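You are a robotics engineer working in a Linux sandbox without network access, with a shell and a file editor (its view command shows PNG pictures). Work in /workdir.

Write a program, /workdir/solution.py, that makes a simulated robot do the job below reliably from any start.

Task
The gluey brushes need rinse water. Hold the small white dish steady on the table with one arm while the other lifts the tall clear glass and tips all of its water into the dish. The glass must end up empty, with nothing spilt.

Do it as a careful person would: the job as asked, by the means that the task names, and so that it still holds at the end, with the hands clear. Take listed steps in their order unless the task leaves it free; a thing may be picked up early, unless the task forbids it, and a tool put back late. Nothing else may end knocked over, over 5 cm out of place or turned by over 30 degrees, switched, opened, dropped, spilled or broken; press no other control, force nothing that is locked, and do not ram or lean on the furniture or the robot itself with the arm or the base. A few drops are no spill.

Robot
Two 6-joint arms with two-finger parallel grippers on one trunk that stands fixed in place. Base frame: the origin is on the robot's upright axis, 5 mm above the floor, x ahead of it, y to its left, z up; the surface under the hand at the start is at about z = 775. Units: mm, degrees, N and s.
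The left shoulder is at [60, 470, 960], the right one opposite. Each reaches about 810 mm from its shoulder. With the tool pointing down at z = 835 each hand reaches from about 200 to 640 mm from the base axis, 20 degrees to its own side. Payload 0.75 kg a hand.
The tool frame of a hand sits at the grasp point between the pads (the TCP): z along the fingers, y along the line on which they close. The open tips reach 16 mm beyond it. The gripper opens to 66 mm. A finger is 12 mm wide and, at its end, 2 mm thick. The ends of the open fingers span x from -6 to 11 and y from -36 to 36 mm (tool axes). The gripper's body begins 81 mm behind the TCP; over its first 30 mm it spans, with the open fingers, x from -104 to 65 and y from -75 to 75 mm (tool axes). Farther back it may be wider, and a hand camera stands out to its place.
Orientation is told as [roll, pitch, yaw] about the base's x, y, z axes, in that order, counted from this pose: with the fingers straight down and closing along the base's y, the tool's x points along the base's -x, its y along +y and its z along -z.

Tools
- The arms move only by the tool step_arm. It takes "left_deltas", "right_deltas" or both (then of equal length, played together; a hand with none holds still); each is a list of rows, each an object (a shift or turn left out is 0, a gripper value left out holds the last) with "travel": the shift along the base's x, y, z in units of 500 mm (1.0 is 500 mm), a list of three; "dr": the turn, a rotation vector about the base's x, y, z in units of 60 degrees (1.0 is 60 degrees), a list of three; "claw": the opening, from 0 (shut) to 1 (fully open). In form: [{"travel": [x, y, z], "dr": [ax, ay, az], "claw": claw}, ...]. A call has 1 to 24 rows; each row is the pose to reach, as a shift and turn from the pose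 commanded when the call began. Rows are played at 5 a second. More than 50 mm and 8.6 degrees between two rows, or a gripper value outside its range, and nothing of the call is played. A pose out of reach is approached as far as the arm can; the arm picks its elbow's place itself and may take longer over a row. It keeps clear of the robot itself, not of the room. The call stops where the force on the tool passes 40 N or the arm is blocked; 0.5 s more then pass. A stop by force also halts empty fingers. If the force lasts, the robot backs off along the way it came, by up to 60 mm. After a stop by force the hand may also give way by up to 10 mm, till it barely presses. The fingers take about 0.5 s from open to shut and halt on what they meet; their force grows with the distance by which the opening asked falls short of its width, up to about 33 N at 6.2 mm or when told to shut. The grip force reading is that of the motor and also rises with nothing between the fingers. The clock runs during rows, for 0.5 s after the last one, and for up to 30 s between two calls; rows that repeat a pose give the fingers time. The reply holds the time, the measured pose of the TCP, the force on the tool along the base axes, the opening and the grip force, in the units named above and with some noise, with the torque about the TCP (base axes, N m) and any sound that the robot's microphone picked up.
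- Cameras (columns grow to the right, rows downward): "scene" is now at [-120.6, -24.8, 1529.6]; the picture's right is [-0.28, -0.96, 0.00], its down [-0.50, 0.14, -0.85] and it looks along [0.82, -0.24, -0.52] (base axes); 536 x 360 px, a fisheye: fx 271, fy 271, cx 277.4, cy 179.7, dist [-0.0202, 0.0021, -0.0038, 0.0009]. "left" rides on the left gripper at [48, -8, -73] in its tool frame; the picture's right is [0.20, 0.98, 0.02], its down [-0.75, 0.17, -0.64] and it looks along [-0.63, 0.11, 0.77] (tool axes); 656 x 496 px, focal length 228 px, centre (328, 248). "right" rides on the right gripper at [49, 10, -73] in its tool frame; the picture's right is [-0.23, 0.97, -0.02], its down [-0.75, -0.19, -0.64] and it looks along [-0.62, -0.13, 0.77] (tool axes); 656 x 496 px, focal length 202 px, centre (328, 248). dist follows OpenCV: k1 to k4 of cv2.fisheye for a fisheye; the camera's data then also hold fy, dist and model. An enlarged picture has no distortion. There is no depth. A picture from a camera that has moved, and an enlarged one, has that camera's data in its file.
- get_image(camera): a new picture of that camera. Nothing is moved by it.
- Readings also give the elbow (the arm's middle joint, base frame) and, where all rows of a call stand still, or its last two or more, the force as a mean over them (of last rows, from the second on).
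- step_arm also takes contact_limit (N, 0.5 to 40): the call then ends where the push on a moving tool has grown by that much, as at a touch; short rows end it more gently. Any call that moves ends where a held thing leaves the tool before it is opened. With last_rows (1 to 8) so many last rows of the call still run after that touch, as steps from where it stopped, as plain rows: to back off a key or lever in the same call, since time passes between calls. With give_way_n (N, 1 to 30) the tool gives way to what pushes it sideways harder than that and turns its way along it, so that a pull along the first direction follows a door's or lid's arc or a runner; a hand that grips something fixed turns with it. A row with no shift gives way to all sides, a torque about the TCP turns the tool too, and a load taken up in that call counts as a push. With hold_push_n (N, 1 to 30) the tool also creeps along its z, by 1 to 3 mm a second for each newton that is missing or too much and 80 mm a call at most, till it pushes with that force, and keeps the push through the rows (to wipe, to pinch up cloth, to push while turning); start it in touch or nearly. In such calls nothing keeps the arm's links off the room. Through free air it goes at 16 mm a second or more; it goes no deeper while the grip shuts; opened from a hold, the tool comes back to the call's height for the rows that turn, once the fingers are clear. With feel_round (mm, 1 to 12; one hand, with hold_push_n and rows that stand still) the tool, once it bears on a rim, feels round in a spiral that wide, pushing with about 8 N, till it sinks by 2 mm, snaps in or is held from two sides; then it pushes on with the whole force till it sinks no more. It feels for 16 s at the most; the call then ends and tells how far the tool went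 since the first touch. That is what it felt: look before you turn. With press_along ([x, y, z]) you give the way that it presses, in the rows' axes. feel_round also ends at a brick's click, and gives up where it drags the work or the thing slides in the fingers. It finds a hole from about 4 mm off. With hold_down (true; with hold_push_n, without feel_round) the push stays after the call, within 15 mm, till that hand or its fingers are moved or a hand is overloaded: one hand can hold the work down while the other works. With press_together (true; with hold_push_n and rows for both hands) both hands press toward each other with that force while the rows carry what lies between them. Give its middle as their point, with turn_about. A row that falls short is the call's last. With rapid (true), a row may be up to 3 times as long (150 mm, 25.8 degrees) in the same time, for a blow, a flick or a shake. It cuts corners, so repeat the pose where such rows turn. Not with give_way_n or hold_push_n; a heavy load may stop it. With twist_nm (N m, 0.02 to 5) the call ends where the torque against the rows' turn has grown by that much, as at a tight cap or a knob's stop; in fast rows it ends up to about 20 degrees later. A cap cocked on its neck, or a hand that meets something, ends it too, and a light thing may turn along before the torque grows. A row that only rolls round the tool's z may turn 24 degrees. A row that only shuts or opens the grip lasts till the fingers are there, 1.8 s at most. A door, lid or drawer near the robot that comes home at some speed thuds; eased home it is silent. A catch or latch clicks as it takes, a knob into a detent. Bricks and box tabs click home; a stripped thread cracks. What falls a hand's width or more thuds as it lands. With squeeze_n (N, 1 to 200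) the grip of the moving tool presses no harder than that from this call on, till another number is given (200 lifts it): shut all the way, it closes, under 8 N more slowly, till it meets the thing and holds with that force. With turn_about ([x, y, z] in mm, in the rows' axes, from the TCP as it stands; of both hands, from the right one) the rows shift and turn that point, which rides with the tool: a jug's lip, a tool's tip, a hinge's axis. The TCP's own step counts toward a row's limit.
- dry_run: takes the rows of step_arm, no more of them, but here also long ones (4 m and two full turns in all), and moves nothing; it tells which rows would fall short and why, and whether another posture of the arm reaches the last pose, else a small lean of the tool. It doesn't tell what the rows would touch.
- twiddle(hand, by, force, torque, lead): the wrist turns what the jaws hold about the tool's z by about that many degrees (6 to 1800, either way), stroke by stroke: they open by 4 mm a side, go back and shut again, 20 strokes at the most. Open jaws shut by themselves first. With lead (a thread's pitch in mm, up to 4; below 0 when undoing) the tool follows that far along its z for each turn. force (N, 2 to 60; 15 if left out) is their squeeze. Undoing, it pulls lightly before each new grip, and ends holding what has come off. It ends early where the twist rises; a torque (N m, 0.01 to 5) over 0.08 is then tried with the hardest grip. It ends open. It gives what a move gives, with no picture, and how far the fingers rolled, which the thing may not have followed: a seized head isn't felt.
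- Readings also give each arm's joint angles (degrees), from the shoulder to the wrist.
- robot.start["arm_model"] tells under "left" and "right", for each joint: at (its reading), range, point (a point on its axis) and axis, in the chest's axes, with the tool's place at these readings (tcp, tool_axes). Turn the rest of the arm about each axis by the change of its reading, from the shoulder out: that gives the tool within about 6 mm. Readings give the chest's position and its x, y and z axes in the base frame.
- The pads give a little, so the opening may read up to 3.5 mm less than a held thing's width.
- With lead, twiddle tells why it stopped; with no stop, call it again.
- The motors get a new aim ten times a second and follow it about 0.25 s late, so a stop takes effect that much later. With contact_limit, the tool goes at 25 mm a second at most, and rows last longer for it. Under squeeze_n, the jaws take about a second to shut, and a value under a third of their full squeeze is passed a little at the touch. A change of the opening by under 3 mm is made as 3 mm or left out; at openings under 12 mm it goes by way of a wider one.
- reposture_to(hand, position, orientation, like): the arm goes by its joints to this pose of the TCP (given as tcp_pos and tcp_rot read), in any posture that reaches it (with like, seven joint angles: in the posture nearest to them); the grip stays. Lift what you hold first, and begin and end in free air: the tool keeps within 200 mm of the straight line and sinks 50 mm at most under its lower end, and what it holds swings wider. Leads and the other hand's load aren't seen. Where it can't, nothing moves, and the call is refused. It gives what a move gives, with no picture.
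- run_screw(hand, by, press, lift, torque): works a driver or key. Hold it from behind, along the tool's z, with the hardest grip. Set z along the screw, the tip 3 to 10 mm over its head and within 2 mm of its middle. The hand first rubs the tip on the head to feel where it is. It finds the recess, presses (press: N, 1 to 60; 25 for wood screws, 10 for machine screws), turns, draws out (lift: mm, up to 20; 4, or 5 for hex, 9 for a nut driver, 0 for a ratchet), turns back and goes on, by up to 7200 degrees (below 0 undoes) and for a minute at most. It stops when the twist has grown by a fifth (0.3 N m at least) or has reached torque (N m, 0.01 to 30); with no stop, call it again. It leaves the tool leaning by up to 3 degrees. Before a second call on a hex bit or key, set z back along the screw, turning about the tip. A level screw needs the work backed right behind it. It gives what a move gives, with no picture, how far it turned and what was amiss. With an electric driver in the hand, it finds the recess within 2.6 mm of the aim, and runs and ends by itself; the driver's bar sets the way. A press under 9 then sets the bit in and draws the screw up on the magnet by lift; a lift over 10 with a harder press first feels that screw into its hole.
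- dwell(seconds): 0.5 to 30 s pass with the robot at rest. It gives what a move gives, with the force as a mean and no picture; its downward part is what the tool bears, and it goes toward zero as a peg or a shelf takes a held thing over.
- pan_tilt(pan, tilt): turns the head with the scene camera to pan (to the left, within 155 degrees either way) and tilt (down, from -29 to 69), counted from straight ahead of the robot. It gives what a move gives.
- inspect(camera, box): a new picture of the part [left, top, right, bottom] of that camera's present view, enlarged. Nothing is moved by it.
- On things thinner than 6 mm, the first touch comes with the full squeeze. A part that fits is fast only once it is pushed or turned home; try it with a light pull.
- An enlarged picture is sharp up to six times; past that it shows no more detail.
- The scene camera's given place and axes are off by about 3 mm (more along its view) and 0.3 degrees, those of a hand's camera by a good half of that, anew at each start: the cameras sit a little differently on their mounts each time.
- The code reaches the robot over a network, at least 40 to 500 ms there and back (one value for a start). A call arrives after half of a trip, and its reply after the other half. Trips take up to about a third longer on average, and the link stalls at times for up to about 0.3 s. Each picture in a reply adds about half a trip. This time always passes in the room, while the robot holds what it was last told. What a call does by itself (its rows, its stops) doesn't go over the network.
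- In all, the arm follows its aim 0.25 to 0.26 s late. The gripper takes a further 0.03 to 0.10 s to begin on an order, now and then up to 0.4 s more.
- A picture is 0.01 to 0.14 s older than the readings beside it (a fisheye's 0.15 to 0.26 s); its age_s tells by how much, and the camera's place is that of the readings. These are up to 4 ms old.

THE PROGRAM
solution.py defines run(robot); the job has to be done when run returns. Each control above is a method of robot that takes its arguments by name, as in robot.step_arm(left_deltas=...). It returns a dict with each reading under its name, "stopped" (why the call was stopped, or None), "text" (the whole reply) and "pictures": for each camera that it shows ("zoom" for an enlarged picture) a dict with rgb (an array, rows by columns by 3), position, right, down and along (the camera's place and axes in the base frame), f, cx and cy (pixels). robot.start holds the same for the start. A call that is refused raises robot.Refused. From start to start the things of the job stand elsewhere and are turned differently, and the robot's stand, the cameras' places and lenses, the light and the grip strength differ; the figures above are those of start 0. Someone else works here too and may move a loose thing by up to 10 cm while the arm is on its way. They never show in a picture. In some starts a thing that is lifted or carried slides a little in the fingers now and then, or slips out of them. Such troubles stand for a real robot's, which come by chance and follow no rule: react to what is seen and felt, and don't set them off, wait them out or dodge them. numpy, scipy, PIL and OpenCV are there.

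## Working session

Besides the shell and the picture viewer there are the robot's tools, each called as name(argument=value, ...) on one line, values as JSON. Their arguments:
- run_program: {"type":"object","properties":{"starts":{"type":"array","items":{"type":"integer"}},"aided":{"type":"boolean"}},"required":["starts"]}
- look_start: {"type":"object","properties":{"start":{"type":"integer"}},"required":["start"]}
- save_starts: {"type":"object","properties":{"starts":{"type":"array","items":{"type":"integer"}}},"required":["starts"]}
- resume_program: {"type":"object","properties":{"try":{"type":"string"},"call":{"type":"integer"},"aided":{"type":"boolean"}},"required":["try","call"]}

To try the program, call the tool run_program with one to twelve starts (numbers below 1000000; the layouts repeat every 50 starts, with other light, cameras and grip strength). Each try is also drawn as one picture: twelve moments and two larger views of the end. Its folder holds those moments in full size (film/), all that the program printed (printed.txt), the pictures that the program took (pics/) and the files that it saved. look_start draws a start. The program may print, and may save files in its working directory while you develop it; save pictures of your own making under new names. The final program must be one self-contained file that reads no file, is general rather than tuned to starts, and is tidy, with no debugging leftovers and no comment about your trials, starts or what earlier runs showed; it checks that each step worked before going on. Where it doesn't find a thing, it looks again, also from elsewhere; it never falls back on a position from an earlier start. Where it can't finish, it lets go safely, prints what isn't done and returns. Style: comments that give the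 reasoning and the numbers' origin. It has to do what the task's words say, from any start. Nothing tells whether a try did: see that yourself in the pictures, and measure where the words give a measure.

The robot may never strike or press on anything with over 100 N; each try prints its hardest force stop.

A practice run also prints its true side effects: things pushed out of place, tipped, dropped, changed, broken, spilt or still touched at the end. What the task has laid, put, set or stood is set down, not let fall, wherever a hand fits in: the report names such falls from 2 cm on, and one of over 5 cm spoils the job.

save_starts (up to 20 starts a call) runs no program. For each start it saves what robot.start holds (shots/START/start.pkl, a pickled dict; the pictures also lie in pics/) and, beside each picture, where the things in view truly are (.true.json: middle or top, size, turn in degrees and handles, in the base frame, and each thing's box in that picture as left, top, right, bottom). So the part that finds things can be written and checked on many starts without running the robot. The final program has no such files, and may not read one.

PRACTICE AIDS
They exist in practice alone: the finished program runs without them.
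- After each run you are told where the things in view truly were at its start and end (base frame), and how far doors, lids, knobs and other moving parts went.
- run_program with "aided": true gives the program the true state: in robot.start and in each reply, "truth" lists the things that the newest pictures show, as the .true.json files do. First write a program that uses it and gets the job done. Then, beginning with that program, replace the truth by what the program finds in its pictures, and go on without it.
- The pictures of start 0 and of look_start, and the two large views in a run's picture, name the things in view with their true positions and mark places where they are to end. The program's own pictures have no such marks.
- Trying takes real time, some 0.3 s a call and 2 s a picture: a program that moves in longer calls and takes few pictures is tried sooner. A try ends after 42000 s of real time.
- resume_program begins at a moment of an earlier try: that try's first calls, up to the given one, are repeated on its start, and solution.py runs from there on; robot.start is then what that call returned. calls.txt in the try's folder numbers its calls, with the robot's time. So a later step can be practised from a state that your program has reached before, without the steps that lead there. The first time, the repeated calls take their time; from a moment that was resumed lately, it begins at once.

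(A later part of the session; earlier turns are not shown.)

View /workdir/dev/m1.png

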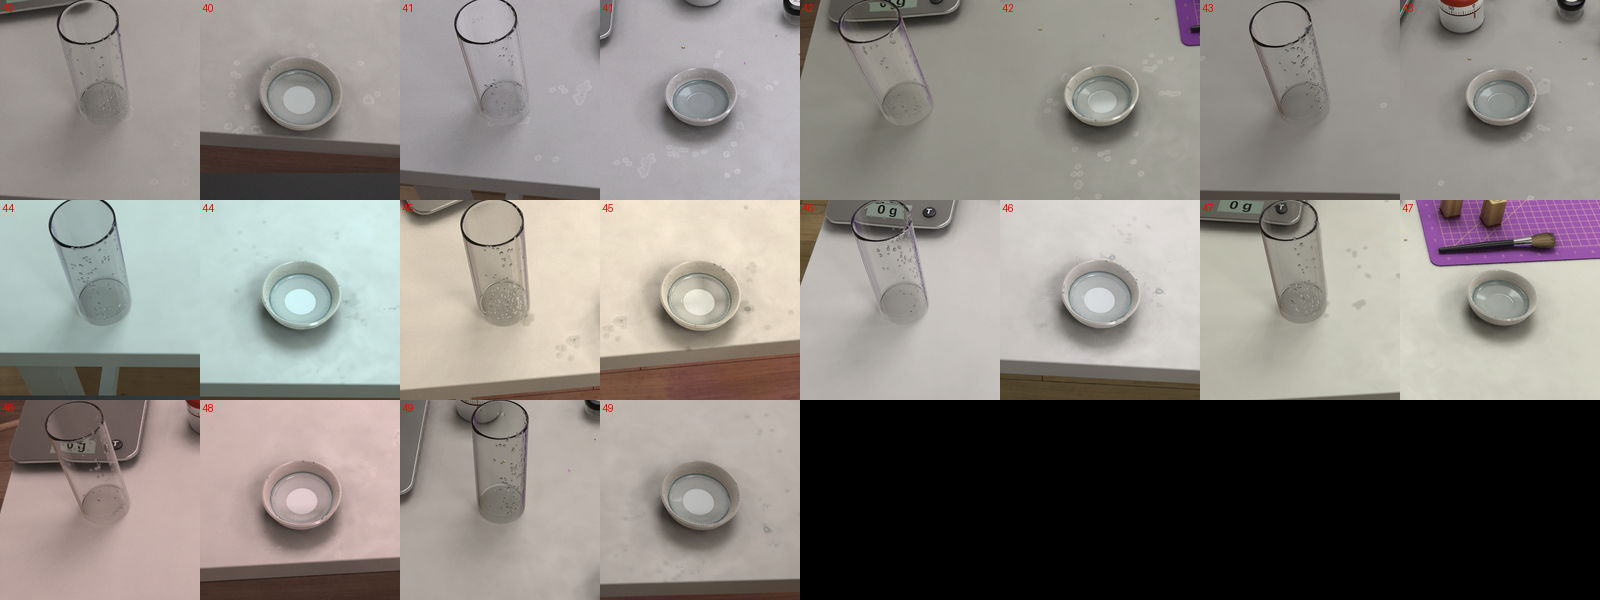

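View /workdir/dev/m2.png

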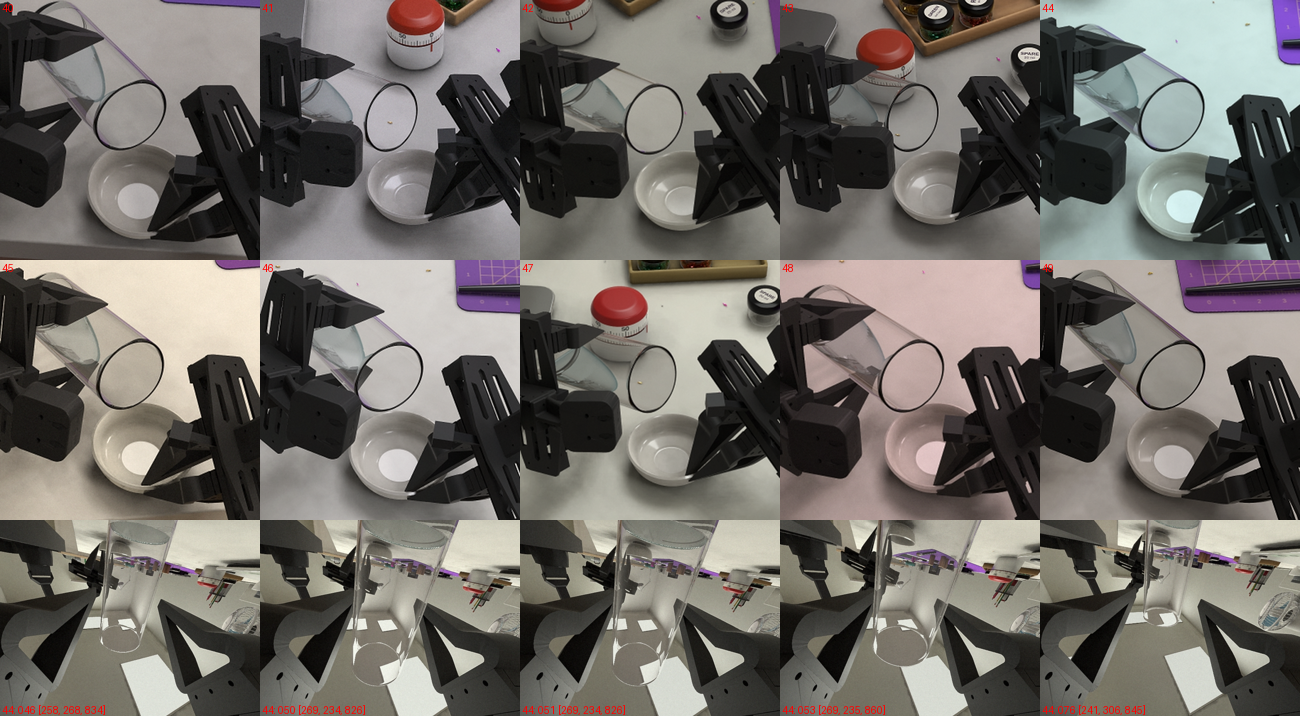

